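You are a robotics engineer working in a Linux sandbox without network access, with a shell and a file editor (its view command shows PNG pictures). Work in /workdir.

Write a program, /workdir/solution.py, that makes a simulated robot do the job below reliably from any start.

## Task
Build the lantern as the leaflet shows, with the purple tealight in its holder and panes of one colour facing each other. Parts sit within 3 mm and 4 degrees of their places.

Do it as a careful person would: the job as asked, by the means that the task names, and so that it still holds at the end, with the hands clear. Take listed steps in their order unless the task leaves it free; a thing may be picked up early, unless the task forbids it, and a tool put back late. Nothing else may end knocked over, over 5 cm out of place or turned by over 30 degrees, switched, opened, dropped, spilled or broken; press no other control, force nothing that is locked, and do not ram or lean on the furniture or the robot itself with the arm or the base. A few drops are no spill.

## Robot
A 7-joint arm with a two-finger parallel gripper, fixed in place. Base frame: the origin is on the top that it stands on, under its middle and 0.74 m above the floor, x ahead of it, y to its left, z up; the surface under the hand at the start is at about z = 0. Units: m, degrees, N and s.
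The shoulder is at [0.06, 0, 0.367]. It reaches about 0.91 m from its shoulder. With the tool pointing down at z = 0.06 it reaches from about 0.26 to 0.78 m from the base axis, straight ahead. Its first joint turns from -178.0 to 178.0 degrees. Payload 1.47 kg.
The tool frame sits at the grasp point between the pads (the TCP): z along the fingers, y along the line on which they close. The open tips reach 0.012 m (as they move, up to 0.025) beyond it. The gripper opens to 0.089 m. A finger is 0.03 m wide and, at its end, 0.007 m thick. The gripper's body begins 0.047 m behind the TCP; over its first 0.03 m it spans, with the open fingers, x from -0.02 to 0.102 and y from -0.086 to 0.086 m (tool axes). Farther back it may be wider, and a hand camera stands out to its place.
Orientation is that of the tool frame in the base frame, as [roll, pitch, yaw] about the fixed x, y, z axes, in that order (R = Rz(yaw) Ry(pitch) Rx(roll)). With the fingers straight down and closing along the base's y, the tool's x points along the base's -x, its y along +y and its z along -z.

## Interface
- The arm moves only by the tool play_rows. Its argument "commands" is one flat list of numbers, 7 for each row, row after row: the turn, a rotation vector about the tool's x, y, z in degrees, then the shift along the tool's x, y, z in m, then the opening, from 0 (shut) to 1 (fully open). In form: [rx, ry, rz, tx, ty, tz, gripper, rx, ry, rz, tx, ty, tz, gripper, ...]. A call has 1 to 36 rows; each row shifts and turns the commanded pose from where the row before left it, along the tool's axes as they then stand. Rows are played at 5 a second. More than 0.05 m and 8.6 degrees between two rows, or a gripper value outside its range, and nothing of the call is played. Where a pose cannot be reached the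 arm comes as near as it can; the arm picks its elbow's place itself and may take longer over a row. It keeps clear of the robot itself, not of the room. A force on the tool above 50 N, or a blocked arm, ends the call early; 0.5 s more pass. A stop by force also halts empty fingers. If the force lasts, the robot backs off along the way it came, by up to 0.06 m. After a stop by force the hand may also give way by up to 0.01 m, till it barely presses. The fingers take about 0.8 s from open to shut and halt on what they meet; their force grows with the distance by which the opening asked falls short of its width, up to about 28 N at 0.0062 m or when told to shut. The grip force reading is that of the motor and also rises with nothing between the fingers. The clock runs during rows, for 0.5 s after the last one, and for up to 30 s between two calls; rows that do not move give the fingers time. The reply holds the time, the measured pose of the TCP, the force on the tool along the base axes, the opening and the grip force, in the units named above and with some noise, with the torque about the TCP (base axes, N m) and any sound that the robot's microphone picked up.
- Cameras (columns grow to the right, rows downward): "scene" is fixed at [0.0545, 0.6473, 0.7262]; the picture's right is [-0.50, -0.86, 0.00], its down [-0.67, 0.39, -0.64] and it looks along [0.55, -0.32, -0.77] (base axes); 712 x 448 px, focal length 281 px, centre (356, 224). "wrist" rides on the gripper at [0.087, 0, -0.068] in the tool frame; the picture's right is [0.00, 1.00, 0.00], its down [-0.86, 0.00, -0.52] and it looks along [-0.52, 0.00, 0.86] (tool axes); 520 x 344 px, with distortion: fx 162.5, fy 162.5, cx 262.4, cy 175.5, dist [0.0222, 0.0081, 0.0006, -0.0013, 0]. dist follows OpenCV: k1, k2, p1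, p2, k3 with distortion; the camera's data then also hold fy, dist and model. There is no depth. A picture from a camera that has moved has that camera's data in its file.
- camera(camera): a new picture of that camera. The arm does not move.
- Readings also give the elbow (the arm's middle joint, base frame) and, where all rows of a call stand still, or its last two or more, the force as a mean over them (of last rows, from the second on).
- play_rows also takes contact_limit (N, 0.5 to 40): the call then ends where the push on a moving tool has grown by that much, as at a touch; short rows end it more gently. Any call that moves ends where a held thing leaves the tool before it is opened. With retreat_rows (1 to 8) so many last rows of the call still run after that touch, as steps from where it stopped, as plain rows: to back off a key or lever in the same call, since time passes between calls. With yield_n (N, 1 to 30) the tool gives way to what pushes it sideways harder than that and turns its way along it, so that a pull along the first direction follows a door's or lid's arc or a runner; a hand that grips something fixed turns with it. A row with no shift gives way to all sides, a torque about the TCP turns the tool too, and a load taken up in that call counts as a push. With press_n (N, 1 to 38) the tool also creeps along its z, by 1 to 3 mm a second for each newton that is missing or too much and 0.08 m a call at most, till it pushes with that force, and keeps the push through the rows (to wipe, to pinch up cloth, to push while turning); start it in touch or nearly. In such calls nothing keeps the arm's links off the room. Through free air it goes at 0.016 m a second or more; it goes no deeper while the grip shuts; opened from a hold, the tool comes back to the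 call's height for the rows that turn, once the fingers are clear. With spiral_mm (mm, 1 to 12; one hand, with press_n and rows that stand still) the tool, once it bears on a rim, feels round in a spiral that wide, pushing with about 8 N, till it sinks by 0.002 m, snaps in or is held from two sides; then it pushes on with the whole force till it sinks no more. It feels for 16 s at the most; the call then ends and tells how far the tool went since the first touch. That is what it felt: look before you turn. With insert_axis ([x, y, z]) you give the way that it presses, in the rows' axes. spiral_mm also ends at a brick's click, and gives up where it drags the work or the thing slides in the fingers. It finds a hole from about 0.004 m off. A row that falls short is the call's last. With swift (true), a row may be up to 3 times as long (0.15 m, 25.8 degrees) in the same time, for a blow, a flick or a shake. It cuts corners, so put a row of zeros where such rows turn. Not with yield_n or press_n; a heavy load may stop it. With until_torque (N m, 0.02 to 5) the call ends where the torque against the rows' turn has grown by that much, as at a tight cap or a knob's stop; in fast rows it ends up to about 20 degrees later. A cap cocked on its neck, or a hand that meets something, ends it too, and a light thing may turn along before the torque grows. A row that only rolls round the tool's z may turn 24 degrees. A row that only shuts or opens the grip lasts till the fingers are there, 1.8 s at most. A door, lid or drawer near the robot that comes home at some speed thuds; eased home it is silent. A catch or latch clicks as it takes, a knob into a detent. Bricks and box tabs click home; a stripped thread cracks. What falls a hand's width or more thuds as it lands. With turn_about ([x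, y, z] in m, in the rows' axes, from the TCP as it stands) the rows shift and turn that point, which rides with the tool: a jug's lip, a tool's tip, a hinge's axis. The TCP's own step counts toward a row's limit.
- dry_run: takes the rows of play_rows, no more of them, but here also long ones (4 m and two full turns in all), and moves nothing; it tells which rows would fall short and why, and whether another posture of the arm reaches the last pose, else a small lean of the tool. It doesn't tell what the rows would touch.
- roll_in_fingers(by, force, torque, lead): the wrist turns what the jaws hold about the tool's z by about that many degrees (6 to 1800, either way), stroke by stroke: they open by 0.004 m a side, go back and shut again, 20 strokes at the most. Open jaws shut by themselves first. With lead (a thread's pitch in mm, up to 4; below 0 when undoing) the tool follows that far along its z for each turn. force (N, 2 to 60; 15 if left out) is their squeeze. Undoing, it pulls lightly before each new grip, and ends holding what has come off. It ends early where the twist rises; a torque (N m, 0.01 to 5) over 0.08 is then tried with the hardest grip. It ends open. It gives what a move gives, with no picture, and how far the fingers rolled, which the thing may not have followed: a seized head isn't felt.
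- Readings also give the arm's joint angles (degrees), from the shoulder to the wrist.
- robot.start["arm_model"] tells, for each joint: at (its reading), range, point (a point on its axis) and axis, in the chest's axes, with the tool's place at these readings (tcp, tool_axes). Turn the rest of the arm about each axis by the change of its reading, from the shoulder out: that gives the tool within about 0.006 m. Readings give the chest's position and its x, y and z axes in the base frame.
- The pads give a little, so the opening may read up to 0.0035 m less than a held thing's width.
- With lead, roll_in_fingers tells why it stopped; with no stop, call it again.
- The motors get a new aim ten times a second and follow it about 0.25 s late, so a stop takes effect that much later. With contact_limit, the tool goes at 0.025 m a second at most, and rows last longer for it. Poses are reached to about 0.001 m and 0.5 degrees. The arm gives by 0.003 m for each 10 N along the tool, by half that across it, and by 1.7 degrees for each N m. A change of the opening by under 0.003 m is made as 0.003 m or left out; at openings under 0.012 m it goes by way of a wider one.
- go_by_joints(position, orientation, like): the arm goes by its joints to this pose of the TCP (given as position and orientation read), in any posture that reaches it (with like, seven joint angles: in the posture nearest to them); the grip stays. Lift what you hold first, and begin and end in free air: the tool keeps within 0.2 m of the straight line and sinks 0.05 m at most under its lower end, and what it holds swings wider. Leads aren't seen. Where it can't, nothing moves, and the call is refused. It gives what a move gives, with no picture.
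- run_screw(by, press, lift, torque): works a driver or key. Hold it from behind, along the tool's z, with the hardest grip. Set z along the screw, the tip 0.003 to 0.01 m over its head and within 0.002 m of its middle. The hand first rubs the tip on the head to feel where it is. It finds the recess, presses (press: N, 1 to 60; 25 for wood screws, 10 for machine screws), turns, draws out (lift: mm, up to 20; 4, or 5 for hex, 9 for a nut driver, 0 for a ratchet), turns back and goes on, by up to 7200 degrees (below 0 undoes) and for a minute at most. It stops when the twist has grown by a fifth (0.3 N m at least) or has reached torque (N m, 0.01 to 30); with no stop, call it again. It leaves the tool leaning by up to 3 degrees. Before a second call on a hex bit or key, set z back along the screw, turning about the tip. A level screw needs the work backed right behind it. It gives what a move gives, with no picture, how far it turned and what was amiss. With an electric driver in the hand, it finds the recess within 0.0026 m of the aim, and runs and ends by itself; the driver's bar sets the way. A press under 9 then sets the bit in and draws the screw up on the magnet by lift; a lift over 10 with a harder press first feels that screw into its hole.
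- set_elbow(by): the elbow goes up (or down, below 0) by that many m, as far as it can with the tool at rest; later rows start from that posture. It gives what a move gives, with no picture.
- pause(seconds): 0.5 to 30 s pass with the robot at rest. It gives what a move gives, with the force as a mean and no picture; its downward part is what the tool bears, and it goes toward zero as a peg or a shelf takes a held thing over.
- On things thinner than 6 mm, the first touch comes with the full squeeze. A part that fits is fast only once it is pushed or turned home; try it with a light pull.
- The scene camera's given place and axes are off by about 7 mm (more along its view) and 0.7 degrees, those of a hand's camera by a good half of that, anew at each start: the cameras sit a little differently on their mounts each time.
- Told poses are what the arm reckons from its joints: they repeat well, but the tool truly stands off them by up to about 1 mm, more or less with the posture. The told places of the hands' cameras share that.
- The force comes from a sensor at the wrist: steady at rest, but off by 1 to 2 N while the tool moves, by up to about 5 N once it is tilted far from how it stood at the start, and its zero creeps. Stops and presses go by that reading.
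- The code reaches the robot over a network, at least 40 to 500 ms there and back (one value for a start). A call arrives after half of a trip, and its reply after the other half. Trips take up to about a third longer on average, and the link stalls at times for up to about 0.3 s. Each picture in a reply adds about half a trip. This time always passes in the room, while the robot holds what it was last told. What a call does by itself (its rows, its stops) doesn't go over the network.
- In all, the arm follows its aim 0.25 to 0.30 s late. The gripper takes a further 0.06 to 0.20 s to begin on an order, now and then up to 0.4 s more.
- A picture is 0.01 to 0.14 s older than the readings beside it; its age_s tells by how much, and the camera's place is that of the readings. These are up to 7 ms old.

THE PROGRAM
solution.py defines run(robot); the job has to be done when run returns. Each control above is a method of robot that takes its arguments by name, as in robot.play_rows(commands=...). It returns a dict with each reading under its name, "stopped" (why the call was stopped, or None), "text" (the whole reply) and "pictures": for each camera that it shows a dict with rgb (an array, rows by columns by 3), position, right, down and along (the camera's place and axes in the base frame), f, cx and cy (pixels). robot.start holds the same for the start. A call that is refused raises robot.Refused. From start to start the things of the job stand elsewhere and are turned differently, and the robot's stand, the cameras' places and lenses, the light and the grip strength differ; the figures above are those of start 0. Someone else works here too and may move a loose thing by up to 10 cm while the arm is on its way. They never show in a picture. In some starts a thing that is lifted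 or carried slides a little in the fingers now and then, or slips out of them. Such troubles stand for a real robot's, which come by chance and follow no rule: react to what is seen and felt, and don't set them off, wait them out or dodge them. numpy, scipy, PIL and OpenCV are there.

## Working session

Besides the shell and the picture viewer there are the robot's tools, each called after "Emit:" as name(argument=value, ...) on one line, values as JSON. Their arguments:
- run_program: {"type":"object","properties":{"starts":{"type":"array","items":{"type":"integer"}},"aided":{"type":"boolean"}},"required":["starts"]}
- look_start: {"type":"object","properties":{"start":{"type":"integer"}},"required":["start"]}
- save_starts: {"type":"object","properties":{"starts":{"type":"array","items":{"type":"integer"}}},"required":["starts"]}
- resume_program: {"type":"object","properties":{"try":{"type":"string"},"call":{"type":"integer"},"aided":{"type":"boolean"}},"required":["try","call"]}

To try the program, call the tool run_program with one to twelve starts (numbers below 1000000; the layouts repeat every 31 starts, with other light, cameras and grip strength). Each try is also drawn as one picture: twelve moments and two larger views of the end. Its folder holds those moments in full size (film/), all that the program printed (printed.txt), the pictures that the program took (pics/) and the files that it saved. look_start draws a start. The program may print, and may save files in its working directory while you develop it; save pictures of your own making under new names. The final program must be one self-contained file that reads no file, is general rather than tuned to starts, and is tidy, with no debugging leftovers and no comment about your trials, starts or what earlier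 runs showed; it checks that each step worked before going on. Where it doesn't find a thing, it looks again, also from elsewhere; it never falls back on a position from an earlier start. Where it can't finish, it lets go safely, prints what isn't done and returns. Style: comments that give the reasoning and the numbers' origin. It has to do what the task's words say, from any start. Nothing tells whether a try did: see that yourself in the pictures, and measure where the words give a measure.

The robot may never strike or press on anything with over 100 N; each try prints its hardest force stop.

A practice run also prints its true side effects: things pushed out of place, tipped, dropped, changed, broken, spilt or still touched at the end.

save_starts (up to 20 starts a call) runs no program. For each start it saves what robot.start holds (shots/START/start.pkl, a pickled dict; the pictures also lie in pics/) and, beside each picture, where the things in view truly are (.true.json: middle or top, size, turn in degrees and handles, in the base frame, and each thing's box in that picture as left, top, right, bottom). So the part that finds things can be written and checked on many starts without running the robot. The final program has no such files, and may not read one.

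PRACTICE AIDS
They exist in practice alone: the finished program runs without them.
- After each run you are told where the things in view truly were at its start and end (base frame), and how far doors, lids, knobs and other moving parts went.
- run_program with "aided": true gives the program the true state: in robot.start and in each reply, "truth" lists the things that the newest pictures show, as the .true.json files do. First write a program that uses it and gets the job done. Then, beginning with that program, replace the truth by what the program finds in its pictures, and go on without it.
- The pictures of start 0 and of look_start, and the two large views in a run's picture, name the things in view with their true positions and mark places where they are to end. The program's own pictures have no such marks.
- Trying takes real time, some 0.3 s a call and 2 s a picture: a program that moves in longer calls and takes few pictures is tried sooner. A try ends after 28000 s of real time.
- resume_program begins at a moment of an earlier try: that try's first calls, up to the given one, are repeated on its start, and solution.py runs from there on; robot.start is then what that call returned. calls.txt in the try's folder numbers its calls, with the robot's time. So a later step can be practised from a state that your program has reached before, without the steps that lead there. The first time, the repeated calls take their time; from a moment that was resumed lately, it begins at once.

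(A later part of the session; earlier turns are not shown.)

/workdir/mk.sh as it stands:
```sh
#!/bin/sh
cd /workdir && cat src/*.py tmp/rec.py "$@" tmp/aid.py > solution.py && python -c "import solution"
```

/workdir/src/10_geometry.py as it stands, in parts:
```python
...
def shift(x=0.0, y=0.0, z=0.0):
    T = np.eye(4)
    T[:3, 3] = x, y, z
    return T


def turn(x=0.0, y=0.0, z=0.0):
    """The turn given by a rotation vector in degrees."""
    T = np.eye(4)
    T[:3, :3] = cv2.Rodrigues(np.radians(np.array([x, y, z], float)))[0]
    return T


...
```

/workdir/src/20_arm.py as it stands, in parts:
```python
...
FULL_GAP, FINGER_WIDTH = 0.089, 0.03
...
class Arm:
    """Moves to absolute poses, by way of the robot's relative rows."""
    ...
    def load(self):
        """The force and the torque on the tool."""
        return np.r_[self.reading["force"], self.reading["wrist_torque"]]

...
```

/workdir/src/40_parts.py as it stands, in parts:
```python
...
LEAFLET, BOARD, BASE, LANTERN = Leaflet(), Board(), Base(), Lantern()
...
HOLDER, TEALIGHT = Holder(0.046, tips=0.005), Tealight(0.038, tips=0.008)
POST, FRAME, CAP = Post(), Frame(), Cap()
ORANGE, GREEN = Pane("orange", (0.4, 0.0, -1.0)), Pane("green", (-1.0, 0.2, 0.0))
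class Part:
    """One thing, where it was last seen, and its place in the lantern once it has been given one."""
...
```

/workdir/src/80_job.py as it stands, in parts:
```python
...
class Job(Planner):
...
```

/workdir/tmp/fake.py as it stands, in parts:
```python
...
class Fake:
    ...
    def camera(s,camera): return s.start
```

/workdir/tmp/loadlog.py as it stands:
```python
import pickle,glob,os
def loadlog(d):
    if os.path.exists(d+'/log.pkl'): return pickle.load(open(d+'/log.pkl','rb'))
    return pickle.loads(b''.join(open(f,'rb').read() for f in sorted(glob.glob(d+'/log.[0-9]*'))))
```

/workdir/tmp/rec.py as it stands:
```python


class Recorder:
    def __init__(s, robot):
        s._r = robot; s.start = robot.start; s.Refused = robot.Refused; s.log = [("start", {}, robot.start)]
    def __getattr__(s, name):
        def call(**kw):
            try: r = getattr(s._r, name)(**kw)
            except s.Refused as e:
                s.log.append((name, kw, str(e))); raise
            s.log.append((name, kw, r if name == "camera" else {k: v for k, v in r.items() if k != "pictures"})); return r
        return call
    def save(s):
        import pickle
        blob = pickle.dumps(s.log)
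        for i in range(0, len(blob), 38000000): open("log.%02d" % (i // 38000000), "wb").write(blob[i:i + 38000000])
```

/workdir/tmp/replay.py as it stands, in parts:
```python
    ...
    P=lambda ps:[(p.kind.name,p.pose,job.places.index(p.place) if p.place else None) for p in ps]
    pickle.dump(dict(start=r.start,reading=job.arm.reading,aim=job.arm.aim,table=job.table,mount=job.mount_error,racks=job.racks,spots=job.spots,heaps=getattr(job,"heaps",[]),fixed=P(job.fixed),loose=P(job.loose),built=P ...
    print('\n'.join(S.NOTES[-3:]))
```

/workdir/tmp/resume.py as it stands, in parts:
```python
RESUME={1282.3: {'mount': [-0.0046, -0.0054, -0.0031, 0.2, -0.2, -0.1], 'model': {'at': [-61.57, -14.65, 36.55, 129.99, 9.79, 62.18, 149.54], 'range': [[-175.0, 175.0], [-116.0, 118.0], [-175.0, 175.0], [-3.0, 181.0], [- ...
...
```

```bash
cd /workdir/tmp; export OMP_NUM_THREADS=1; cat > mkres2.py <<'E'
"""mkres2.py state...: a dev file that resumes from replayed states; stops once one more part is in"""
import sys,pickle,numpy as np
R={}
for n in sys.argv[1:]:
    s=pickle.load(open('state_%s.pkl'%n,'rb'))
    R[s['reading']['t']]=dict(model=s['start']['arm_model'],table=s['table'].tolist(),mount=s['mount'].tolist(),built=[(k,T.tolist(),i) for k,T,i in s['built']],taken=[(k,T.tolist()) for k,T,i in s.get('taken',[])])
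open('resume.py','w').write('RESUME=%r\n'%R+'''
_init=Job.__init__
def init(self,robot):
    c=RESUME[min(RESUME,key=lambda t:abs(t-robot.start['t']))]
    s=dict(robot.start);s.setdefault('arm_model',c['model'])
    s['pictures']={k:robot.camera(camera=k)['pictures'][k] for k in ('scene','wrist')};robot.start=s
    _init(self,robot);self.mount_error[:]=c['mount'];self.arm.opening=min(1,self.arm.gap/FULL_GAP);self.table=np.array(c['table'])
    K={k.name:k for k in (BASE,HOLDER,TEALIGHT,POST,FRAME,CAP,ORANGE,GREEN)}
    self.built=[Part(K[k],np.array(T),None if i is None else self.places[i]) for k,T,i in c['built']];self.taken=[Part(K[k],np.array(T)) for k,T in c['taken']]
    self.n0=len(self.built)
Job.__init__=init
Arm.stand_up=lambda self:None
SETBACKS_IN_A_ROW=4
_in=Job.build_in
def build_in(self,kind):
    if len(self.built)>self.n0: raise KeyError('one more is in')
    _in(self,kind)
Job.build_in=build_in
''')
E
sed -i 's/built=P(job.built))/built=P(job.built),taken=P(job.taken))/' replay.py; python replay.py 035_start103 551 | tail -1; python mkres2.py 035_start103_551 031_start34_44; cd ..; ./mk.sh tmp/resume.py; grep -o "^RESUME={[0-9.]*\|}, [0-9.]*: {" tmp/resume.py
```

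```text
541   try 0 0 height -0.17 [0.5 0.7 1.1]
RESUME={1043.7
}, 1365.0: {
```

```bash
cd /workdir; cat >> tmp/resume.py <<'E'
RESUME[1365.0]['taken']=[('orange pane',(shift(x,y,.009)@turn(z=-45)).tolist()) for x,y in ((.367,-.152),(.291,-.228),(.329,-.19),(.253,-.266))]
E
./mk.sh tmp/resume.py
```

```text
(no output)
```

Emit:
resume_program(try="035_start103", call=551, aided=true)

```text
start 103: the program ran to its end; ended at 1183 s after 87 calls; force stops 0; side effects: none; picture: runs/036_start103/film.png
truly, at the start (base frame, m): lantern base middle [0.501, 0.051, 0.013], turned -122.0 degrees; corner post middle [0.784, 0.236, 0.076], turned 45.0 degrees; orange pane middle [0.385, -0.1, 0.062], turned -48.0 degrees; corner post middle [0.745, 0.198, 0.076], turned 135.0 degrees; green pane middle [0.305, -0.172, 0.062], turned -48.0 degrees; corner post middle [0.707, 0.16, 0.076], turned 45.0 degrees; orange pane middle [0.345, -0.136, 0.062], turned -48.0 degrees; corner post middle [0.669, 0.121, 0.076], turned 135.0 degrees; green pane middle [0.265, -0.209, 0.062], turned -48.0 degrees; candle holder middle [0.486, 0.244, 0.012], turned -141.0 degrees; purple tealight middle [0.579, 0.162, 0.015], turned 153.0 degrees; top frame middle [0.24, -0.064, 0.022], turned -138.0 degrees; chimney cap middle [0.691, 0.317, 0.032], turned 174.0 degrees; lantern leaflet middle [0.628, -0.146, 0.133], turned -132.0 degrees; pane board middle [0.275, -0.102, 0.014], turned -138.0 degrees; red t-shirt middle [0.15, -0.302, 0.027], its own corners (two of the hem, then the upper outer ends) [[0.078, -0.338, 0.005], [0.132, -0.174, 0.006], [0.214, -0.275, 0.005], [0.145, -0.326, 0.005]], the middle of its top edge [0.217, -0.274, 0.006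], 19% lying open
truly, at the end (base frame, m): lantern base middle [0.501, 0.051, 0.013], turned -122.0 degrees; corner post middle [0.486, 0.114, 0.075], turned -122.0 degrees; orange pane middle [0.385, -0.1, 0.062], turned -48.0 degrees; corner post middle [0.807, 0.104, 0.008], turned 21.0 degrees; green pane middle [0.305, -0.172, 0.062], turned -48.0 degrees; corner post middle [0.437, 0.036, 0.075], turned -32.0 degrees; orange pane middle [0.345, -0.136, 0.062], turned -48.0 degrees; corner post middle [0.515, -0.013, 0.075], turned 58.0 degrees; green pane middle [0.265, -0.209, 0.062], turned -48.0 degrees; candle holder middle [0.501, 0.051, 0.029], turned -174.0 degrees; purple tealight middle [0.501, 0.051, 0.036], turned 120.0 degrees; top frame middle [0.24, -0.064, 0.022], turned -138.0 degrees; chimney cap middle [0.691, 0.317, 0.032], turned 174.0 degrees; post board middle [0.661, 0.244, 0.013], turned -135.0 degrees; lantern leaflet middle [0.628, -0.146, 0.133], turned -132.0 degrees; pane board middle [0.275, -0.102, 0.014], turned -138.0 degrees
87 build
    self.build_in(self.open_places()[0].kind)
    ~~~~~~~~~~~~~^^^^^^^^^^^^^^^^^^^^^^^^^^^^
  File "solution.py", line 2157, in build_in
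    if len(self.built)>self.n0: raise KeyError('one more is in')
                                ^^^^^^^^^^^^^^^^^^^^^^^^^^^^^^^^
KeyError: 'one more is in'
```

Emit:
resume_program(try="022_start34", call=804, aided=true)

```text
start 34: the program ran to its end; ended at 1823 s after 295 calls; force stops 0; side effects: ln pane1 was dropped, not set down; ln pane0 was dropped, not set down; picture: runs/037_start34/film.png
truly, at the start (base frame, m): lantern base middle [0.433, -0.011, 0.013], turned -11.0 degrees; corner post middle [0.748, 0.201, 0.076], turned 45.0 degrees; orange pane middle [0.367, -0.152, 0.062], turned -45.0 degrees; corner post middle [0.71, 0.162, 0.076], turned 135.0 degrees; green pane middle [0.291, -0.228, 0.062], turned -45.0 degrees; corner post middle [0.672, 0.124, 0.076], turned 45.0 degrees; orange pane middle [0.329, -0.19, 0.062], turned -45.0 degrees; corner post middle [0.634, 0.086, 0.076], turned 135.0 degrees; green pane middle [0.253, -0.266, 0.062], turned -45.0 degrees; candle holder middle [0.475, 0.189, 0.013], turned -24.0 degrees; purple tealight middle [0.566, 0.216, 0.017], turned -125.0 degrees; top frame middle [0.221, -0.122, 0.022], turned -135.0 degrees; chimney cap middle [0.717, 0.26, 0.032], turned -135.0 degrees; post board middle [0.626, 0.208, 0.013], turned -135.0 degrees
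truly, at the end (base frame, m): lantern base middle [0.431, -0.009, 0.013], turned 3.0 degrees; corner post middle [0.336, -0.07, 0.018], turned -29.0 degrees; orange pane middle [0.326, -0.01, 0.007], turned 3.0 degrees; corner post middle [0.475, 0.039, 0.075], turned -177.0 degrees; green pane middle [0.172, -0.158, 0.029], turned -146.0 degrees; corner post middle [0.479, -0.053, 0.075], turned -177.0 degrees; orange pane middle [0.429, 0.038, 0.079], turned 2.0 degrees; corner post middle [0.383, 0.035, 0.075], turned 3.0 degrees; green pane middle [0.477, -0.008, 0.079], turned 92.0 degrees; candle holder middle [0.432, -0.009, 0.029], turned 82.0 degrees; purple tealight middle [0.432, -0.01, 0.036], turned -139.0 degrees; top frame middle [0.22, -0.122, 0.022], turned -135.0 degrees; chimney cap middle [0.717, 0.26, 0.032], turned -135.0 degrees; lantern leaflet middle [0.601, -0.189, 0.133], turned -133.0 degrees; pane board middle [0.258, -0.159, 0.014], turned -135.0 degrees; post board middle [0.626, 0.208, 0.013], turned -135.0 degrees
Setback: the orange pane is not where it was seen.
Setback: the orange pane is not where it was seen.
Setback: the arm stopped on its way (stopped in row 7: the force on the tool changed by as much as was asked; the commanded pose now lies on the row's line, as far along as the tool got).
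Setback: the jaws did not close on the orange pane as they should.
Not done; still to go in: orange pane, top frame, cap.
```

```bash
cd /workdir; for r in 036_start103 037_start34; do grep -v "sits\|found\|lantern moved\|calib\|usual\|expect\|plans 0" runs/$r/notes.txt | grep "^[0-9]" | cut -c1-100; echo; done; grep -B7 SETBACK runs/035_start94/notes.txt | cut -c1-110; grep -B3 SETBACK runs/035_start99/notes.txt | cut -c1-110; grep "found holder" runs/035_start99/notes.txt
```

```text
40 measured post 0.84 <0 0 0 L0/0 y86.7> 3
40   grooves 0.21 <0 0 1 L0/0 y179.9>
40   plans 24 0.12
40 pick post tool lean 0.14 in part 0.00 at target 0.01 drop 0.00
55   gripped 16.00 [-0.2 0.2 -0.0] [0.3 0.1 0.3] [-0.2 0.0 -0.2 0.0 -0.5 0.0]
56   drawn 0 [-0.3 -0.1 -0.7 0.0 -0.4 0.0]
57   drawn 0 [-0.2 -0.1 -0.4 0.1 -0.2 0.2]
73   try 0 0 height 1.59 [1.0 0.5 1.2]
87     grooves 0.48 True
87 build
87 cpu 38.43

44 measured orange pane 0.83 <0 0 1 L91/90> 3
44 drag orange pane lean 0.00 [-20.0 40.3 0.0] True
50   dragged [0.2 0.2 -9.0] [-0.2 0.5 1.2] None
59 measured orange pane 0.42 <-13 29 1 L90/90> 3
59 SETBACK the orange pane is not where it was seen
95 measured orange pane 0.88 <-1 0 1 L90/90> 3
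95 drag orange pane lean 0.00 [-23.2 55.3 0.0] True
100   dragged [-0.1 1.0 -20.1] [-0.8 0.2 0.6] None
112 measured orange pane 0.28 <-12 36 4 L88/90> 3
112 SETBACK the orange pane is not where it was seen
149 measured orange pane 0.91 <0 1 0 L89/90> 3
149 drag orange pane lean 0.00 [-11.2 27.8 0.0] True
155   dragged [-0.1 0.7 -2.8] [-0.8 1.1 1.8] None
169 measured orange pane 0.90 <-1 0 0 L90/90> 3
169 drag orange pane lean 40.00 [-11.3 27.8 0.0] True
173 SETBACK the arm stopped on its way (stopped in row 7: the force on the tool changed by as much a
207 pinch post 0
220 pinch post 0
245 measured orange pane 0.82 <-1 0 1 L90/90> 3
245 drag orange pane lean 20.00 [-8.2 28.8 0.0] True
252   dragged [-0.6 1.4 -10.1] [-0.1 0.4 0.8] None
266 measured orange pane 0.40 <-2 5 1 L81/92> 3
266 drag orange pane lean 0.00 [-15.1 58.1 0.0] True
271   dragged [0.2 0.7 -6.4] [-0.3 -0.6 3.7] None
280 measured orange pane 0.74 <-1 0 1 L87/93> 3
280   plans 12 23.51
280 pick orange pane tool lean 53.04 in part 40.00 at target 39.98 drop 0.05
291   gripped 67.20 [0.6 0.2 -0.3] [-0.1 0.0 -0.1] [-5.0 1.5 17.9 1.6 -6.2 0.4]
291 SETBACK the jaws did not close on the orange pane as they should
295 cpu 119.86

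569   sits post 0.57 [-0.2 -0.2 130.0] <0 0 -1 L0/0 y179.3>
581 measured cap 0.75 <0 -1 -1 L0/0> 3
581   usual 0.75 <0 -1 -1 L0/0>
581   plans 1157 0.00
581 pick cap tool lean 0.00 in part 0.00 at target 0.06 drop 0.00
586   expect cap [-0.1 -0.5 0.7] 0.70
596   gripped 0.00 [-0.6 0.1 -0.5] [-0.1 -0.1 0.0] [0.4 -0.1 -0.2 0.2 0.5 -0.1]
596 SETBACK the jaws did not close on the cap as they should
43   plans 211 7.03
43 pick holder tool lean 4.93 in part 20.00 at target 20.00 drop 0.00
47   expect holder [-0.4 -0.1 0.1] 0.08
47 SETBACK the holder is no longer seen where it was
23 found holder 0.21812043 <0 0 0 L18/16>
62 found holder 0.465556 <-1 1 1 L1/0>
```

```bash
cd /workdir && ls && wc -l src/*.py && ls runs | tail -12
```

```text
lib0.py
mk.sh
mkfinal.py
old
pics
runs
shots
solution.py
src
start0
tmp
     9 src/00_about.py
   154 src/10_geometry.py
   203 src/20_arm.py
   193 src/30_view.py
   367 src/40_parts.py
   209 src/50_find.py
   210 src/60_cell.py
   277 src/65_lookout.py
   172 src/70_plan.py
   330 src/80_job.py
  2124 total
034_start97
034_start98
035_start101
035_start102
035_start103
035_start108
035_start94
035_start95
035_start96
035_start99
036_start103
037_start34
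```

```bash
cd /workdir && cat src/80_job.py
```

```text
# --------------------------------------------------------------------------
# The job
# --------------------------------------------------------------------------

SETBACKS, SETBACKS_IN_A_ROW = 24, 9     # after so many, the job is given up
BUMP = 10       # N; five times what the force reading is off by on the move
# Where to feel for a seat, in mm along and across the jaws' faces. The jaws centre a part
# between them, so it is less sure along them. At BESIDE every part lands on its seat's rim.
BESIDE = (6, 6)
FEELING = [(0, 0), BESIDE, (0, 0), (1.5, 0), (-1.5, 0), (0, 1.5), (0, -1.5), (3, 0), (-3, 0), (1.5, 1.5),
           (-1.5, -1.5), (1.5, -1.5), (-1.5, 1.5), (4.5, 0), (-4.5, 0), (0, 3), (0, -3), (6, 0), (-6, 0)]


class Job(Planner):

    def __init__(self, robot):
        super().__init__(robot)
        self.taken_from = None

    def holding(self):
        """The pads give by up to 3.5 mm; shut on nothing, the jaws read under 1 mm."""
        return self.arm.gap > max(0.0012, self.grip.width - 0.005)

    def feel(self, T, step, force):
        """Goes to T in short rows, unless something is touched first; returns whether it was."""
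        stopped = self.arm.line(T, step, contact_limit=force)
        if self.held and not self.holding():
            raise Trouble(f"the {self.held.kind.name} has slipped out of the fingers")
        return bool(stopped)

    def reach(self, T, gap, name):
        """Brings the fingers, that far open, to T."""
        self.arm.grip(gap)
        if not self.travel(T, contact_limit=BUMP):
            raise Trouble(f"there is no clear way to the {name}")

    def pick(self, part, plan):
        arm, kind, grip = self.arm, part.kind, plan.grip
        T = plan.pose @ grip.pose
        note("pick", kind.name, "tool lean", 180 - lean(T), "in part", 180 - lean(grip.pose), "at target", 180 - lean(plan.target @ grip.pose), "drop", plan.drop)
        self.reach(hover(T), grip.opening, kind.name)
        self.expect(part, self.picture())
        self.missed.append(T)
        self.grip, unloaded = grip, arm.load
        if self.feel(T, 0.003, 6):
            raise Trouble(f"the fingers met something beside the {kind.name}")
        arm.settle(T)
        off = inverse(T) @ arm.pose
        if clearance(T @ hand_boxes(grip.width)[FINGERS], self.obstacles(part)) < MM and lean(plan.pose) > 80:
            # For a flat pane, feel what it lies on; the tips come forward as they close.
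            self.feel(shift(z=-0.006) @ T, 0.0005, 3)
            self.move(shift(z=fingertip(grip.width) - fingertip(grip.opening) + 0.0002) @ arm.aim)
        arm.grip(0)
        note("  gripped", arm.gap * 1000, off[:3, 3] * 1000, rotvec(off), (arm.load - unloaded) * (1, 1, 1, 10, 10, 10))
        if not self.holding() or arm.gap > grip.width + 0.003:
            raise Trouble(f"the jaws did not close on the {kind.name} as they should")
        if kind.racked:
            self.draw_out(part, unloaded)
        if self.racked_poses(part):
            self.taken.append(Part(kind, plan.pose))
        self.missed.pop()
        self.loose.remove(part)
        self.held, self.taken_from = part, plan.pose
        # The jaws have centred the part; along their faces it lies as the tool's pose tells.
        self.grip = grip._replace(pose=grip.pose @ shift(off[0, 3], 0, off[2, 3]) @ turn(y=rotvec(off)[1]))
        self.check(arm.line(hover(arm.aim, kind.lift - (arm.aim - T)[2, 3]), step=0.004))

    def draw_out(self, part, unloaded):
        """Starts a part out of its slot. Held askew it would bind there, and lift its board."""
        arm = self.arm
        for _ in range(8):
            twist = (arm.load - unloaded)[5]
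            if abs(twist) < 0.06:       # N m; three times the reading's noise
                break
            self.move(shift(*part.middle) @ turn(z=0.5 * np.sign(twist)) @ shift(*-part.middle) @ arm.aim)
        gripped = arm.aim
        for height in (0.006, 0.016):
            self.check(arm.line(hover(gripped, height), step=0.002))
            note("  drawn", _, (arm.load - unloaded) * (1, 1, 1, 10, 10, 10))
            if (arm.load - unloaded)[2] < -2.2:     # a pane weighs 0.8 N, and a board 3.5 N or more
                arm.line(gripped, step=0.002, contact_limit=BUMP)
                raise Trouble(f"the {part.kind.name} does not come free")

    def carry(self, T):
        if not self.holding():
            raise Trouble(f"the {self.held.kind.name} has slipped out of the fingers")
        if not self.travel(T, contact_limit=BUMP):
            raise Trouble(f"there is no clear way for the {self.held.kind.name}")

    def lower(self, mouth, seat, press):
        """Lowers the held part by way of `mouth` until it touches; returns its height over `seat`.

        It is aimed `press` deeper than the seat, so that it stops by touch.
        """
        arm, kind, grip = self.arm, self.held.kind, self.grip.pose
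        above, entered, near, end = (shift(z=z) @ T @ grip for z, T in (
            (0.008, mouth), (-0.005, mouth), (0.008, seat), (-press, seat)))
        touched = self.feel(shift(z=(arm.aim - above)[2, 3]) @ above, 0.003, 5) or self.feel(above, 0.003, 5)
        if not touched:
            arm.settle(above, point=inverse(grip)[:3, 3])
        for T, step, force in ((entered, 0.001, kind.push), (near, 0.003, 9), (end, 0.001, kind.push)):
            if not touched and T[2, 3] < arm.aim[2, 3]:
                touched = self.feel(T, step, force)
        if press and not touched:
            raise Trouble(f"the {kind.name} found nothing to rest on")
        return (arm.pose @ inverse(grip) - seat)[2, 3]

    def insert(self, mouth, seat, slack, press=0.02):
        """Brings the held part into its seat, feeling for the way in.

        A part that has slid down in the fingers stops as early as one that has missed its seat.
        So after a miss it is touched on the rim, which tells how far it has slid.
        """
        arm, entry = self.arm, (mouth - seat)[2, 3]
        jaws = bearing((mouth @ self.grip.pose)[:3, 1])
        for along, across in FEELING:
            aside = shift(*MM * (along * unit(jaws + 90) + across * unit(jaws)))
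            height = self.lower(aside @ mouth, aside @ seat, press)
            note("  try", along, across, "height", height * 1000, arm.reading["force"])
            if (along, across) == BESIDE:
                slid = np.clip(height - entry, 0, 0.025)        # no grip is deeper
                self.grip = self.grip._replace(pose=shift(z=slid) @ self.grip.pose)
                height -= slid
            elif height < slack:
                return
            rise = max(0.004, entry + 0.008 + 0.02 * (along == across == 0) - height)
            self.move(shift(z=rise) @ arm.aim)
        raise Trouble(f"the {self.held.kind.name} does not go in")

    def let_go(self, pose=None):
        """Opens the jaws and draws them off the part, which is then taken to lie at `pose`."""
        if pose is not None:
            self.held.pose = pose
            self.loose.append(self.held)
        grip, self.held, self.grip = self.grip, None, None
        self.arm.grip(grip.opening)
        self.move(hover(self.arm.aim))

    def way_in(self, kind, seat):
        """A part's poses at its seat's mouth and in its seat, on the parts as they now stand."""
        mouth = seat.copy()
        if kind in (TEALIGHT, CAP):
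            mouth[:2, 3] = self.built_in(FRAME if kind is CAP else HOLDER)[0].pose[:2, 3]
            seat = mouth
        elif kind is FRAME or isinstance(kind, Pane):
            posts = [inverse(seat) @ part.pose for part in self.built_in(POST)]
            posts = [T for T in posts if kind is FRAME or abs(T[1, 3]) < 0.02]
            # The posts are close to upright by now, so half of what is measured is error.
            feet, tops = (np.array([apply(T, (0, 0, z)) for T in posts]) @ (1, 1j, 0)
                          for z in (0, POST.height / 2))
            note("  tops", (tops - feet).real * 1000, (tops - feet).imag * 1000)
            middle = tops.mean()
            spin = np.angle(np.vdot(feet, tops - middle), deg=True)
            mouth = seat @ shift(middle.real, middle.imag) @ turn(z=spin)
        return shift(z=kind.entry) @ mouth, seat

    def place(self, plan):
        part, kind, target = self.held, self.held.kind, inverse(self.base.pose) @ plan.target
        self.carry(over(plan.target, self.grip, kind.entry))
        self.unsure = [place for place in self.open_places(kind) if distance(place.pose, target) < MM]
        view = self.picture()
        if kind is FRAME or self.grip.width > 0.08:
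            self.measure_held(view)
        # The frame hides the base from a hand that holds the cap.
        self.expect(self.built_in(FRAME)[0] if kind is CAP else self.base, view)
        mouth, seat = self.way_in(kind, self.base.pose @ target)
        self.insert(mouth, shift(z=plan.drop) @ seat, kind.slack, press=0 if plan.drop else 0.02)
        self.let_go(seat)
        if plan.drop:
            self.push_home(part, plan.drop)
        if kind is CAP:
            # The posts' play lets the frame stand 3 mm aside; it follows the cap to the middle.
            for axis in 0, 1:
                self.pinch(part, self.base.pose @ target, CAP.grips, axis)

    def set_down(self, target):
        kind = self.held.kind
        self.carry(hover(target @ self.grip.pose, kind.lift + 0.01))
        # A slot is 14 mm deep or more; anywhere else, the first touch will do.
        slack = 0.009 if self.racked_poses(Part(kind, target)) else np.inf
        # A tilted cap sinks by up to 3 cm more as it rights itself.
        self.insert(shift(z=0.014) @ target, target, slack, press=0.035)
        self.let_go(target)

    def pinch(self, part, pose, choices, axis):
        """Shuts the jaws lightly along an axis of the pose that a part should have, to push it there."""
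        choices = [grip for grip in choices if abs(grip.pose[axis, 1]) > 0.95]
        for grip in self.rated(pose, choices, self.obstacles(part))[:1]:
            note("pinch", part.kind.name, axis)
            T = pose @ grip.pose
            self.reach(hover(T, 0.03), grip.opening, part.kind.name)
            self.grip = grip
            if not self.feel(T, 0.002, 5):
                self.arm.settle(T)
                self.arm.grip(grip.width + 0.0005)
            self.let_go()

    def straighten_posts(self):
        """A pane can leave a post leaning by up to 3 degrees; a light pinch at the top rights it."""
        choices = grips(turned(QUARTERS, shift(z=POST.height - 0.006)), 0.016, SLIGHT)     # over the panes
        for _ in range(2):
            pinched = False
            for post in self.built_in(POST):
                upright = self.base.pose @ post.place.pose
                off = apply(inverse(upright) @ post.pose, (0, 0, POST.height))[:2]
                # The tops are measured to about 1 mm, and the grooves' mouths take up 2 mm.
                for axis in np.flatnonzero(np.abs(off) > (0.0012 if self.stuck else 0.0022)):
                    self.pinch(post, upright, choices, axis)
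                    pinched = True
            if not pinched:
                return
            self.check_lantern()
            if self.open_places(POST):
                raise Trouble("a post has left its socket")

    def push_home(self, pane, height):
        """Follows a pane down its grooves with the shut fingertips, in case it has stuck on the way."""
        choices = grips(turned(QUARTERS, shift(z=pane.kind.height)), 0.0, SLIGHT, spare=0.0)
        for grip in self.rated(pane.pose, choices, self.obstacles(pane))[:1]:
            T = pane.pose @ grip.pose
            self.reach(hover(T, height + 0.015), 0.0, pane.kind.name)
            self.feel(T, 0.003, 6)
            note("  pushed home", (self.arm.pose - T)[2, 3] * 1000)
            self.move(hover(self.arm.aim))

    def set_aside(self, part):
        """Moves a part to where it is easier to take; returns False if there is no way to."""
        plan = self.plan_set_down(part)
        if plan:
            self.pick(part, plan)
            self.set_down(plan.target)
        return bool(plan)

    def clear_round(self, part):
        other = self.in_the_way(part)
        if other:
            self.inspect(other)
        return other and self.set_aside(other)

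    def drag(self, part):
        """Slides a fallen part into reach, or away from what it lies against."""
        arm, stroke = self.arm, self.plan_drag(part)
        if stroke:
            T, step, pressed = stroke
            note("drag", part.kind.name, "lean", 180 - lean(T), step[:3, 3] * 1000, pressed)
            self.reach(hover(T), 0.0, part.kind.name)
            self.missed.append(T)       # if the part stays here, it is tried another way next time
            if not pressed:
                if self.feel(T, 0.002, 4):
                    self.move(shift(z=0.0005) @ arm.aim)
                step = between(np.eye(4), step, 1 + RUN_UP / np.linalg.norm(step[:3, 3]))
                self.feel(step @ arm.aim, 0.003, 5)
            elif self.feel(shift(z=-0.008) @ T, 0.002, 4):
                arm.line(step @ arm.aim, step=0.003, press_n=5, insert_axis=(-T[2, :3]).tolist())
            note("  dragged", (arm.pose - step @ T)[:3, 3] * 1000, arm.reading["force"], arm.reading["stopped"])
            arm.aim, part.pose = arm.pose, stroke.step @ part.pose
            self.move(hover(arm.aim))
        return bool(stroke)

    def choose(self, parts):
        """One of the parts and a plan to seat it. While none has one, things are moved to get one."""
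        for _ in range(6):
            for part in parts:
                plan = self.inspect(part) and self.plan_to_seat(part)
                if plan:
                    return part, plan
            remedies = self.set_aside, self.drag, self.clear_round
            if not any(remedy(part) for remedy in remedies for part in parts):
                break
        raise Trouble(f"there is no way to bring the {parts[0].kind.name} to its place")

    def build_in(self, kind):
        """Brings one part of a step to its place, and sees that it sits there."""
        # The nearest first, since it may lie on the lantern; another if that keeps failing.
        parts = sorted((part for part in self.loose if type(part.kind) is type(kind)),
                       key=lambda part: np.linalg.norm(part.middle - self.base.middle))
        if not parts:
            raise Trouble(f"one {kind.name} was not found")
        if kind is FRAME or isinstance(kind, Pane):
            self.straighten_posts()
        first = self.stuck // 2 % len(parts)
        part, plan = self.choose(parts[first:] + parts[:first])
        self.pick(part, plan)
        self.place(plan)
        self.check_lantern()
        if self.unsure:
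            raise Trouble(f"the {self.unsure[0].kind.name} is not seen in its place")

    def free_hand(self):
        """Puts back what is still held, or else lowers it onto what is below, and opens the jaws."""
        if self.held and self.holding():
            try:
                self.set_down(self.taken_from)
            except Trouble as trouble:
                print(f"Could not put it back: {trouble}.")
                if self.held and self.holding():
                    self.feel(shift(z=-self.arm.aim[2, 3]) @ self.arm.aim, 0.002, 4)
        if self.grip:
            self.let_go()

    def build(self):
        """After any setback the hand is freed and the table looked over anew, from other places."""
        for setback in range(SETBACKS):
            try:
                self.free_hand() if setback else self.arm.stand_up()
                self.survey(stagger=(0, 12, -12)[setback % 3])
                while self.open_places():
                    self.build_in(self.open_places()[0].kind)
                return
            except (Trouble, self.robot.Refused) as trouble:
                print(f"Setback: {trouble}.")
                note("SETBACK", trouble)
                self.stuck += 1
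                if self.stuck == SETBACKS_IN_A_ROW:
                    return

    def withdraw(self):
        try:
            self.free_hand()
            self.travel(self.eased(self.arm.aim, 0.32))
        except (Trouble, self.robot.Refused) as trouble:
            print(f"Could not withdraw: {trouble}.")


def run(robot):
    job = Job(robot)
    job.build()
    job.withdraw()
    left = [place.kind.name for place in job.open_places()]
    print(f"Not done; still to go in: {', '.join(left)}." if left else "The lantern is built.")
```

```bash
cd /workdir && cat src/70_plan.py && cat tmp/mkres2.py && cat mk.sh && cat tmp/replay.py | head -60
```

```text
# --------------------------------------------------------------------------
# Choosing how to take a part and put it down
# --------------------------------------------------------------------------

# The part's pose now, the grip on it, its pose when put down, and the height it is let go at.
Plan = namedtuple("Plan", "pose grip target drop")
# The tool's pose at a part that it slides, the shift, and whether it presses on top.
Stroke = namedtuple("Stroke", "pose step pressed")
RUN_UP = 0.005      # how far behind a part the fingers come down to push it


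def over(target, grip, entry):
    """The tool's pose with the part 25 mm over the mouth of its seat."""
    return shift(z=entry + 0.025) @ target @ grip.pose


def behind(part, step):
    """Poses of the shut fingertips from which they push a part through its middle by that shift."""
    angle, low, touches = bearing(step[:3, 3]), corners(part.boxes)[:, 2].min(), []
    for z, cost in (low - 0.004, 0), (max(low, 0) + 0.0007, 1):     # a pane is only 3 mm thick
        places = [shift(*part.middle[:2], z) @ way for way in turned(np.add(QUARTERS, angle))]
        for grip in grips(places, 0.0, STEEP, 0.0, cost):
            T = grip.pose
            while (gap := clearance(T @ hand_boxes(0), part.boxes)) < RUN_UP:
                T = shift(*(gap - RUN_UP - MM) * unit(angle)) @ T
            touches.append(grip._replace(pose=T))
    return touches


def on_top(part):
    """Poses of the shut fingertips on a lying pane. The pads hold it better than the table does."""
    touches = []
    for z in np.linspace(0.008, part.kind.height - 0.008, 7) if isinstance(part.kind, Pane) else ():
        top = shift(*apply(part.pose, (0, 0, z)) + (0, 0, 0.0025)) @ turn(z=bearing(part.pose[:3, 2]))
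        cost = 50 * abs(z - part.kind.middle)       # pressed far from its middle, it swings round
        touches += grips([top @ way for way in turned(QUARTERS)], 0.0, STEEP, 0.0, cost)
    return touches


class Planner(Lookout):

    def __init__(self, robot):
        super().__init__(robot)
        self.missed = []        # the tool's poses at grips that have failed

    def rated(self, pose, choices, obstacles):
        """Those of the grips that hand and arm can make at a pose, the easiest first."""
        options = [(grip.cost + self.strain(pose @ grip.pose, grip, obstacles), grip) for grip in choices]
        return [grip for cost, grip in sorted(options, key=by_cost) if cost < np.inf]

    def ways_to_take(self, part, obstacles):
        options = []
        for pose, grip in itertools.product(part.poses, part.kind.grips):
            T = pose @ grip.pose
            if T[2, 2] < -0.4:
                misses = sum(distance(T, other) < 0.02 and abs(T[:3, 1] @ other[:3, 1]) > 0.9
                             for other in self.missed)
                strain = self.strain(T, grip, obstacles)
                if strain == np.inf and grip.opening > grip.width + 0.011:
                    # In a tight spot 4 mm of room each side will do; parts are measured to 1 or 2.
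                    grip = grip._replace(opening=grip.width + 0.008)
                    strain = 2 + self.strain(T, grip, obstacles)
                # With the jaws level, both fingers reach equally far down the part's sides.
                options.append((grip.cost + 6 * abs(T[2, 1]) + 4 * misses + strain, pose, grip))
        return sorted((option for option in options if option[0] < np.inf), key=by_cost)

    def plans(self, part, targets, drops, obstacles):
        """Plans that bring a part to one of the target poses, the easiest first."""
        kind, options, strains = part.kind, [], {}
        for cost, pose, grip in self.ways_to_take(part, obstacles):
            if len(options) > 20 and cost > min(options, key=by_cost)[0] + 2:
                break
            for target, angle, drop in itertools.product(targets, kind.alike, drops):
                target = target @ turn(z=angle)
                T = shift(z=drop + 0.002) @ target @ grip.pose
                key = (*(T * 1e4).round().flat, grip.opening)
                if key not in strains:
                    strains[key] = self.strain(T, grip, obstacles)
                if strains[key] < np.inf:
                    options.append((cost + strains[key] + 100 * drop, Plan(pose, grip, target, drop)))
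        note("  plans", len(options), *[option[0] for option in sorted(options, key=by_cost)[:1]])
        return [plan for _, plan in sorted(options, key=by_cost)]

    def has_way(self, part, plan, entry, gone=()):
        """Whether the hand can get to the part, and from there with it to the target."""
        kind, grip, T = part.kind, plan.grip, plan.pose @ plan.grip.pose
        loaded = np.array([*hand_boxes(grip.width), *carried(kind, grip)])
        return (self.find_way(self.arm.aim, hover(T), hand_boxes(grip.opening), self.obstacles(*gone))
                and self.find_way(hover(T, kind.lift), over(plan.target, grip, entry), loaded,
                                  self.obstacles(part, *gone)))

    def seats(self, kind):
        return [self.base.pose @ place.pose for place in self.open_places(kind)]

    def plan_to_seat(self, part, gone=()):
        """A plan that brings a part to one of its open seats, once the parts `gone` are away."""
        plans = self.plans(part, self.seats(part.kind), part.kind.drops, self.obstacles(part, *gone))
        # Neighbours in the list are much alike, so the later tries skip ever more of them.
        tries = [plans[n * n] for n in range(12) if n * n < len(plans)]
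        return next((plan for plan in tries if self.has_way(part, plan, part.kind.entry, gone)), None)

    def plan_set_down(self, part):
        """A plan that sets a part on the bare table, so that it can go from there to its seat."""
        kind, obstacles = part.kind, self.obstacles(part)
        spots = self.spots[outside(self.spots, [b for other in self.loose for b in other.boxes]) > 0.09]
        reach = np.linalg.norm((spots - self.kinematics.shoulder)[:, :2], axis=1)
        order = np.argsort(4 * abs(reach - 0.45) + np.linalg.norm(spots - part.middle, axis=1))
        for spot, tilt in itertools.product(spots[order[:9:3]], kind.stands):
            targets = [shift(*spot) @ kind.resting(tilt, yaw) for yaw in range(0, 360, 45)]
            tried, onward = [], self.seats(kind)
            if kind.flip is None and 0 < tilt < lean(part.pose) - 20:       # half way to upright will do
                onward.append(shift(*spot))
            for plan in self.plans(part, targets, (0.0,), obstacles):
                if len(tried) < 8 and not any(np.allclose(plan.target, T) for T in tried):
                    tried.append(plan.target)
                    there = Part(kind, plan.target)
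                    if self.has_way(part, plan, 0) and self.plans(there, onward, kind.drops, obstacles):
                        return plan
        return None

    def slides(self, part, obstacles):
        """The straight ways along which a part can slide freely, as seven shifts each; short ones first."""
        raised, options = shift(z=0.004) @ part.boxes, []       # clear of what it lies on
        walls = [*np.delete(obstacles, len(PEDESTAL), 0), *self.heaps]
        for length, angle in itertools.product((0.03, 0.06, 0.09, 0.13), range(0, 360, 30)):
            end = length * unit(bearing(part.pose[:3, 2]) + angle)
            way = [shift(*share * end) for share in np.linspace(0, 1, 7)]
            gaps = [clearance(step @ raised, walls) for step in way]
            if min(gaps) > min(gaps[0], 0.0) - MM and gaps[-1] > 0.002:
                options.append((length - 2 * gaps[-1], way))
        return [way for _, way in sorted(options, key=by_cost)]

    def plan_drag(self, part):
        """How to slide a fallen part to where it is easier to take, or None."""
        obstacles = self.obstacles(part)
        if part.middle[2] > 0.045:      # it stands in a rack, or leans on something
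            return None

        def difficulty(step):
            options = self.ways_to_take(Part(part.kind, step @ part.pose), obstacles)
            return options[0][0] if options else np.inf

        def stroke(way):
            for touches, pressed in (behind(part, way[-1]), False), (on_top(part), True):
                touches = [grip for grip in touches if all(distance(grip.pose, T) > 0.01 for T in self.missed)]
                for step in way[::-2]:
                    touches = self.rated(step, touches, obstacles)
                for grip in touches[:4]:
                    if self.find_way(self.arm.aim, hover(grip.pose), hand_boxes(0), self.obstacles()):
                        return Stroke(grip.pose, way[-1], pressed)
            return None

        now, halves = difficulty(np.eye(4)), []
        for way in self.slides(part, obstacles):
            half = stroke(way[:4])
            if half and difficulty(way[-1]) < now - 1:
                whole = stroke(way)
                if whole:
                    return whole
                halves.append(half)
        # Where the hand has no room to go the whole way, half of it will do for a start.
        return next(iter(halves), None)

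    def in_the_way(self, part):
        """One of the fewest loose parts that have to go before a part can be taken, or None."""
        apart = {other: min(np.linalg.norm(other.middle - end.middle) for end in (part, self.base))
                 for other in self.loose if other is not part}
        near = [other for other in sorted(apart, key=apart.get)[:4] if apart[other] < 0.16]
        groups = (group for size in (1, 2, 3) for group in itertools.combinations(near, size))
        return next((group[0] for group in groups if self.plan_to_seat(part, group)), None)


"""mkres2.py state...: a dev file that resumes from replayed states; stops once one more part is in"""
import sys,pickle,numpy as np
R={}
for n in sys.argv[1:]:
    s=pickle.load(open('state_%s.pkl'%n,'rb'))
    R[s['reading']['t']]=dict(model=s['start']['arm_model'],table=s['table'].tolist(),mount=s['mount'].tolist(),built=[(k,T.tolist(),i) for k,T,i in s['built']],taken=[(k,T.tolist()) for k,T,i in s.get('taken',[])])
open('resume.py','w').write('RESUME=%r\n'%R+'''
_init=Job.__init__
def init(self,robot):
    c=RESUME[min(RESUME,key=lambda t:abs(t-robot.start['t']))]
    s=dict(robot.start);s.setdefault('arm_model',c['model'])
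    s['pictures']={k:robot.camera(camera=k)['pictures'][k] for k in ('scene','wrist')};robot.start=s
    _init(self,robot);self.mount_error[:]=c['mount'];self.arm.opening=min(1,self.arm.gap/FULL_GAP);self.table=np.array(c['table'])
    K={k.name:k for k in (BASE,HOLDER,TEALIGHT,POST,FRAME,CAP,ORANGE,GREEN)}
    self.built=[Part(K[k],np.array(T),None if i is None else self.places[i]) for k,T,i in c['built']];self.taken=[Part(K[k],np.array(T)) for k,T in c['taken']]
    self.n0=len(self.built)
Job.__init__=init
Arm.stand_up=lambda self:None
SETBACKS_IN_A_ROW=4
_in=Job.build_in
def build_in(self,kind):
    if len(self.built)>self.n0: raise KeyError('one more is in')
    _in(self,kind)
Job.build_in=build_in
''')
#!/bin/sh
cd /workdir && cat src/*.py tmp/rec.py "$@" tmp/aid.py > solution.py && python -c "import solution"
"""replays a log through the dev build that made it, up to call N, and keeps the job's state"""
import sys,pickle,importlib.util,numpy as np
from loadlog import loadlog
class Stop(BaseException): pass
class Fake:
    class Refused(Exception): pass
    def __init__(s,L,n): s.L=L;s.i=0;s.n=n;s.start=L[0][2];s.log=L[:1]
    def __getattr__(s,name):
        if name.startswith('_'): raise AttributeError(name)
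        def call(**kw):
            s.i+=1
            if s.i>s.n: raise Stop
            n,k,r=s.L[s.i];assert n==name,(s.i,n,name);s.log=s.L[:s.i+1]
            if isinstance(r,str): raise s.Refused(r)
            return r
        return call
def plain(o,memo):
    """state without class references, so that newer code can load it"""
    return o
if __name__=='__main__':
    run,n=sys.argv[1],int(sys.argv[2])
    spec=importlib.util.spec_from_file_location('sol','/workdir/runs/%s/solution.py'%run);S=importlib.util.module_from_spec(spec);sys.modules['sol']=S;spec.loader.exec_module(S)
    L=loadlog('/workdir/runs/'+run);r=Fake(L,n);S.REC=r
    job=S.Job(r)
    try: job.build()
    except Stop: pass
    P=lambda ps:[(p.kind.name,p.pose,job.places.index(p.place) if p.place else None) for p in ps]
    pickle.dump(dict(start=r.start,reading=job.arm.reading,aim=job.arm.aim,table=job.table,mount=job.mount_error,racks=job.racks,spots=job.spots,heaps=getattr(job,"heaps",[]),fixed=P(job.fixed),loose=P(job.loose),built=P(job.built),taken=P(job.taken)),open('/workdir/tmp/state_%s_%d.pkl'%(run,n),'wb'))
    print('\n'.join(S.NOTES[-3:]))
```

```bash
cd /workdir && ls runs/037_start34 runs/036_start103 && cd tmp && cat nt && ./nt 037_start34 0 400 | cut -c1-170 | head -90
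```

```text
runs/036_start103:
calls.txt
film
film.png
log.00
notes.txt
pics
printed.txt
solution.py

runs/037_start34:
calls.txt
film
film.png
log.00
log.01
notes.txt
pics
printed.txt
solution.py
#!/bin/sh
# nt run from to : compact notes
awk -v a=$2 -v b=$3 '$1>=a && $1<=b' /workdir/runs/$1/notes.txt | grep -v 'found [pogfb]\|found top\|calib\|plans\|lantern moved\|drawn\|sits post\|tops\|^ \|Error' | cut -c1-105
27 found cap 0.26379368 <-1 0 -1 L1/0>
44 measured orange pane 0.83 <0 0 1 L91/90> 3
44   usual 0.43 <0 0 -9 L90/90>
44 drag orange pane lean 0.00 [-20.0 40.3 0.0] True
50   dragged [0.2 0.2 -9.0] [-0.2 0.5 1.2] None
59 measured orange pane 0.42 <-13 29 1 L90/90> 3
59   usual 0.27 <-12 30 -9 L90/90>
59 SETBACK the orange pane is not where it was seen
78 found cap 0.29277858 <-2 -1 -2 L2/0>
95 measured orange pane 0.88 <-1 0 1 L90/90> 3
95   usual 0.41 <0 0 -9 L90/90>
95 drag orange pane lean 0.00 [-23.2 55.3 0.0] True
100   dragged [-0.1 1.0 -20.1] [-0.8 0.2 0.6] None
112 measured orange pane 0.28 <-12 36 4 L88/90> 3
112   usual 0.16 <-9 38 -19 L90/90>
112 SETBACK the orange pane is not where it was seen
132 found cap 0.2964973 <-1 0 -2 L3/0>
149 measured orange pane 0.91 <0 1 0 L89/90> 3
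149   usual 0.36 <-1 3 -9 L90/90>
149 drag orange pane lean 0.00 [-11.2 27.8 0.0] True
155   dragged [-0.1 0.7 -2.8] [-0.8 1.1 1.8] None
169 measured orange pane 0.90 <-1 0 0 L90/90> 3
169   usual 0.48 <0 1 -9 L90/90>
169 drag orange pane lean 40.00 [-11.3 27.8 0.0] True
173 SETBACK the arm stopped on its way (stopped in row 7: the force on the tool changed by as much as was
200 found cap 0.26922482 <-2 -1 -1 L2/0>
207 pinch post 0
220 pinch post 0
245 measured orange pane 0.82 <-1 0 1 L90/90> 3
245   usual 0.38 <-1 0 -8 L90/90>
245 drag orange pane lean 20.00 [-8.2 28.8 0.0] True
252   dragged [-0.6 1.4 -10.1] [-0.1 0.4 0.8] None
266 measured orange pane 0.40 <-2 5 1 L81/92> 3
266   usual 0.62 <-1 0 0 L90/92>
266 drag orange pane lean 0.00 [-15.1 58.1 0.0] True
271   dragged [0.2 0.7 -6.4] [-0.3 -0.6 3.7] None
280 measured orange pane 0.74 <-1 0 1 L87/93> 3
280   usual 0.59 <0 -1 3 L90/93>
280 pick orange pane tool lean 53.04 in part 40.00 at target 39.98 drop 0.05
286   expect orange pane [0.2 0.5 -0.8] 0.91
291   gripped 67.20 [0.6 0.2 -0.3] [-0.1 0.0 -0.1] [-5.0 1.5 17.9 1.6 -6.2 0.4]
291 SETBACK the jaws did not close on the orange pane as they should
295 cpu 119.86
```

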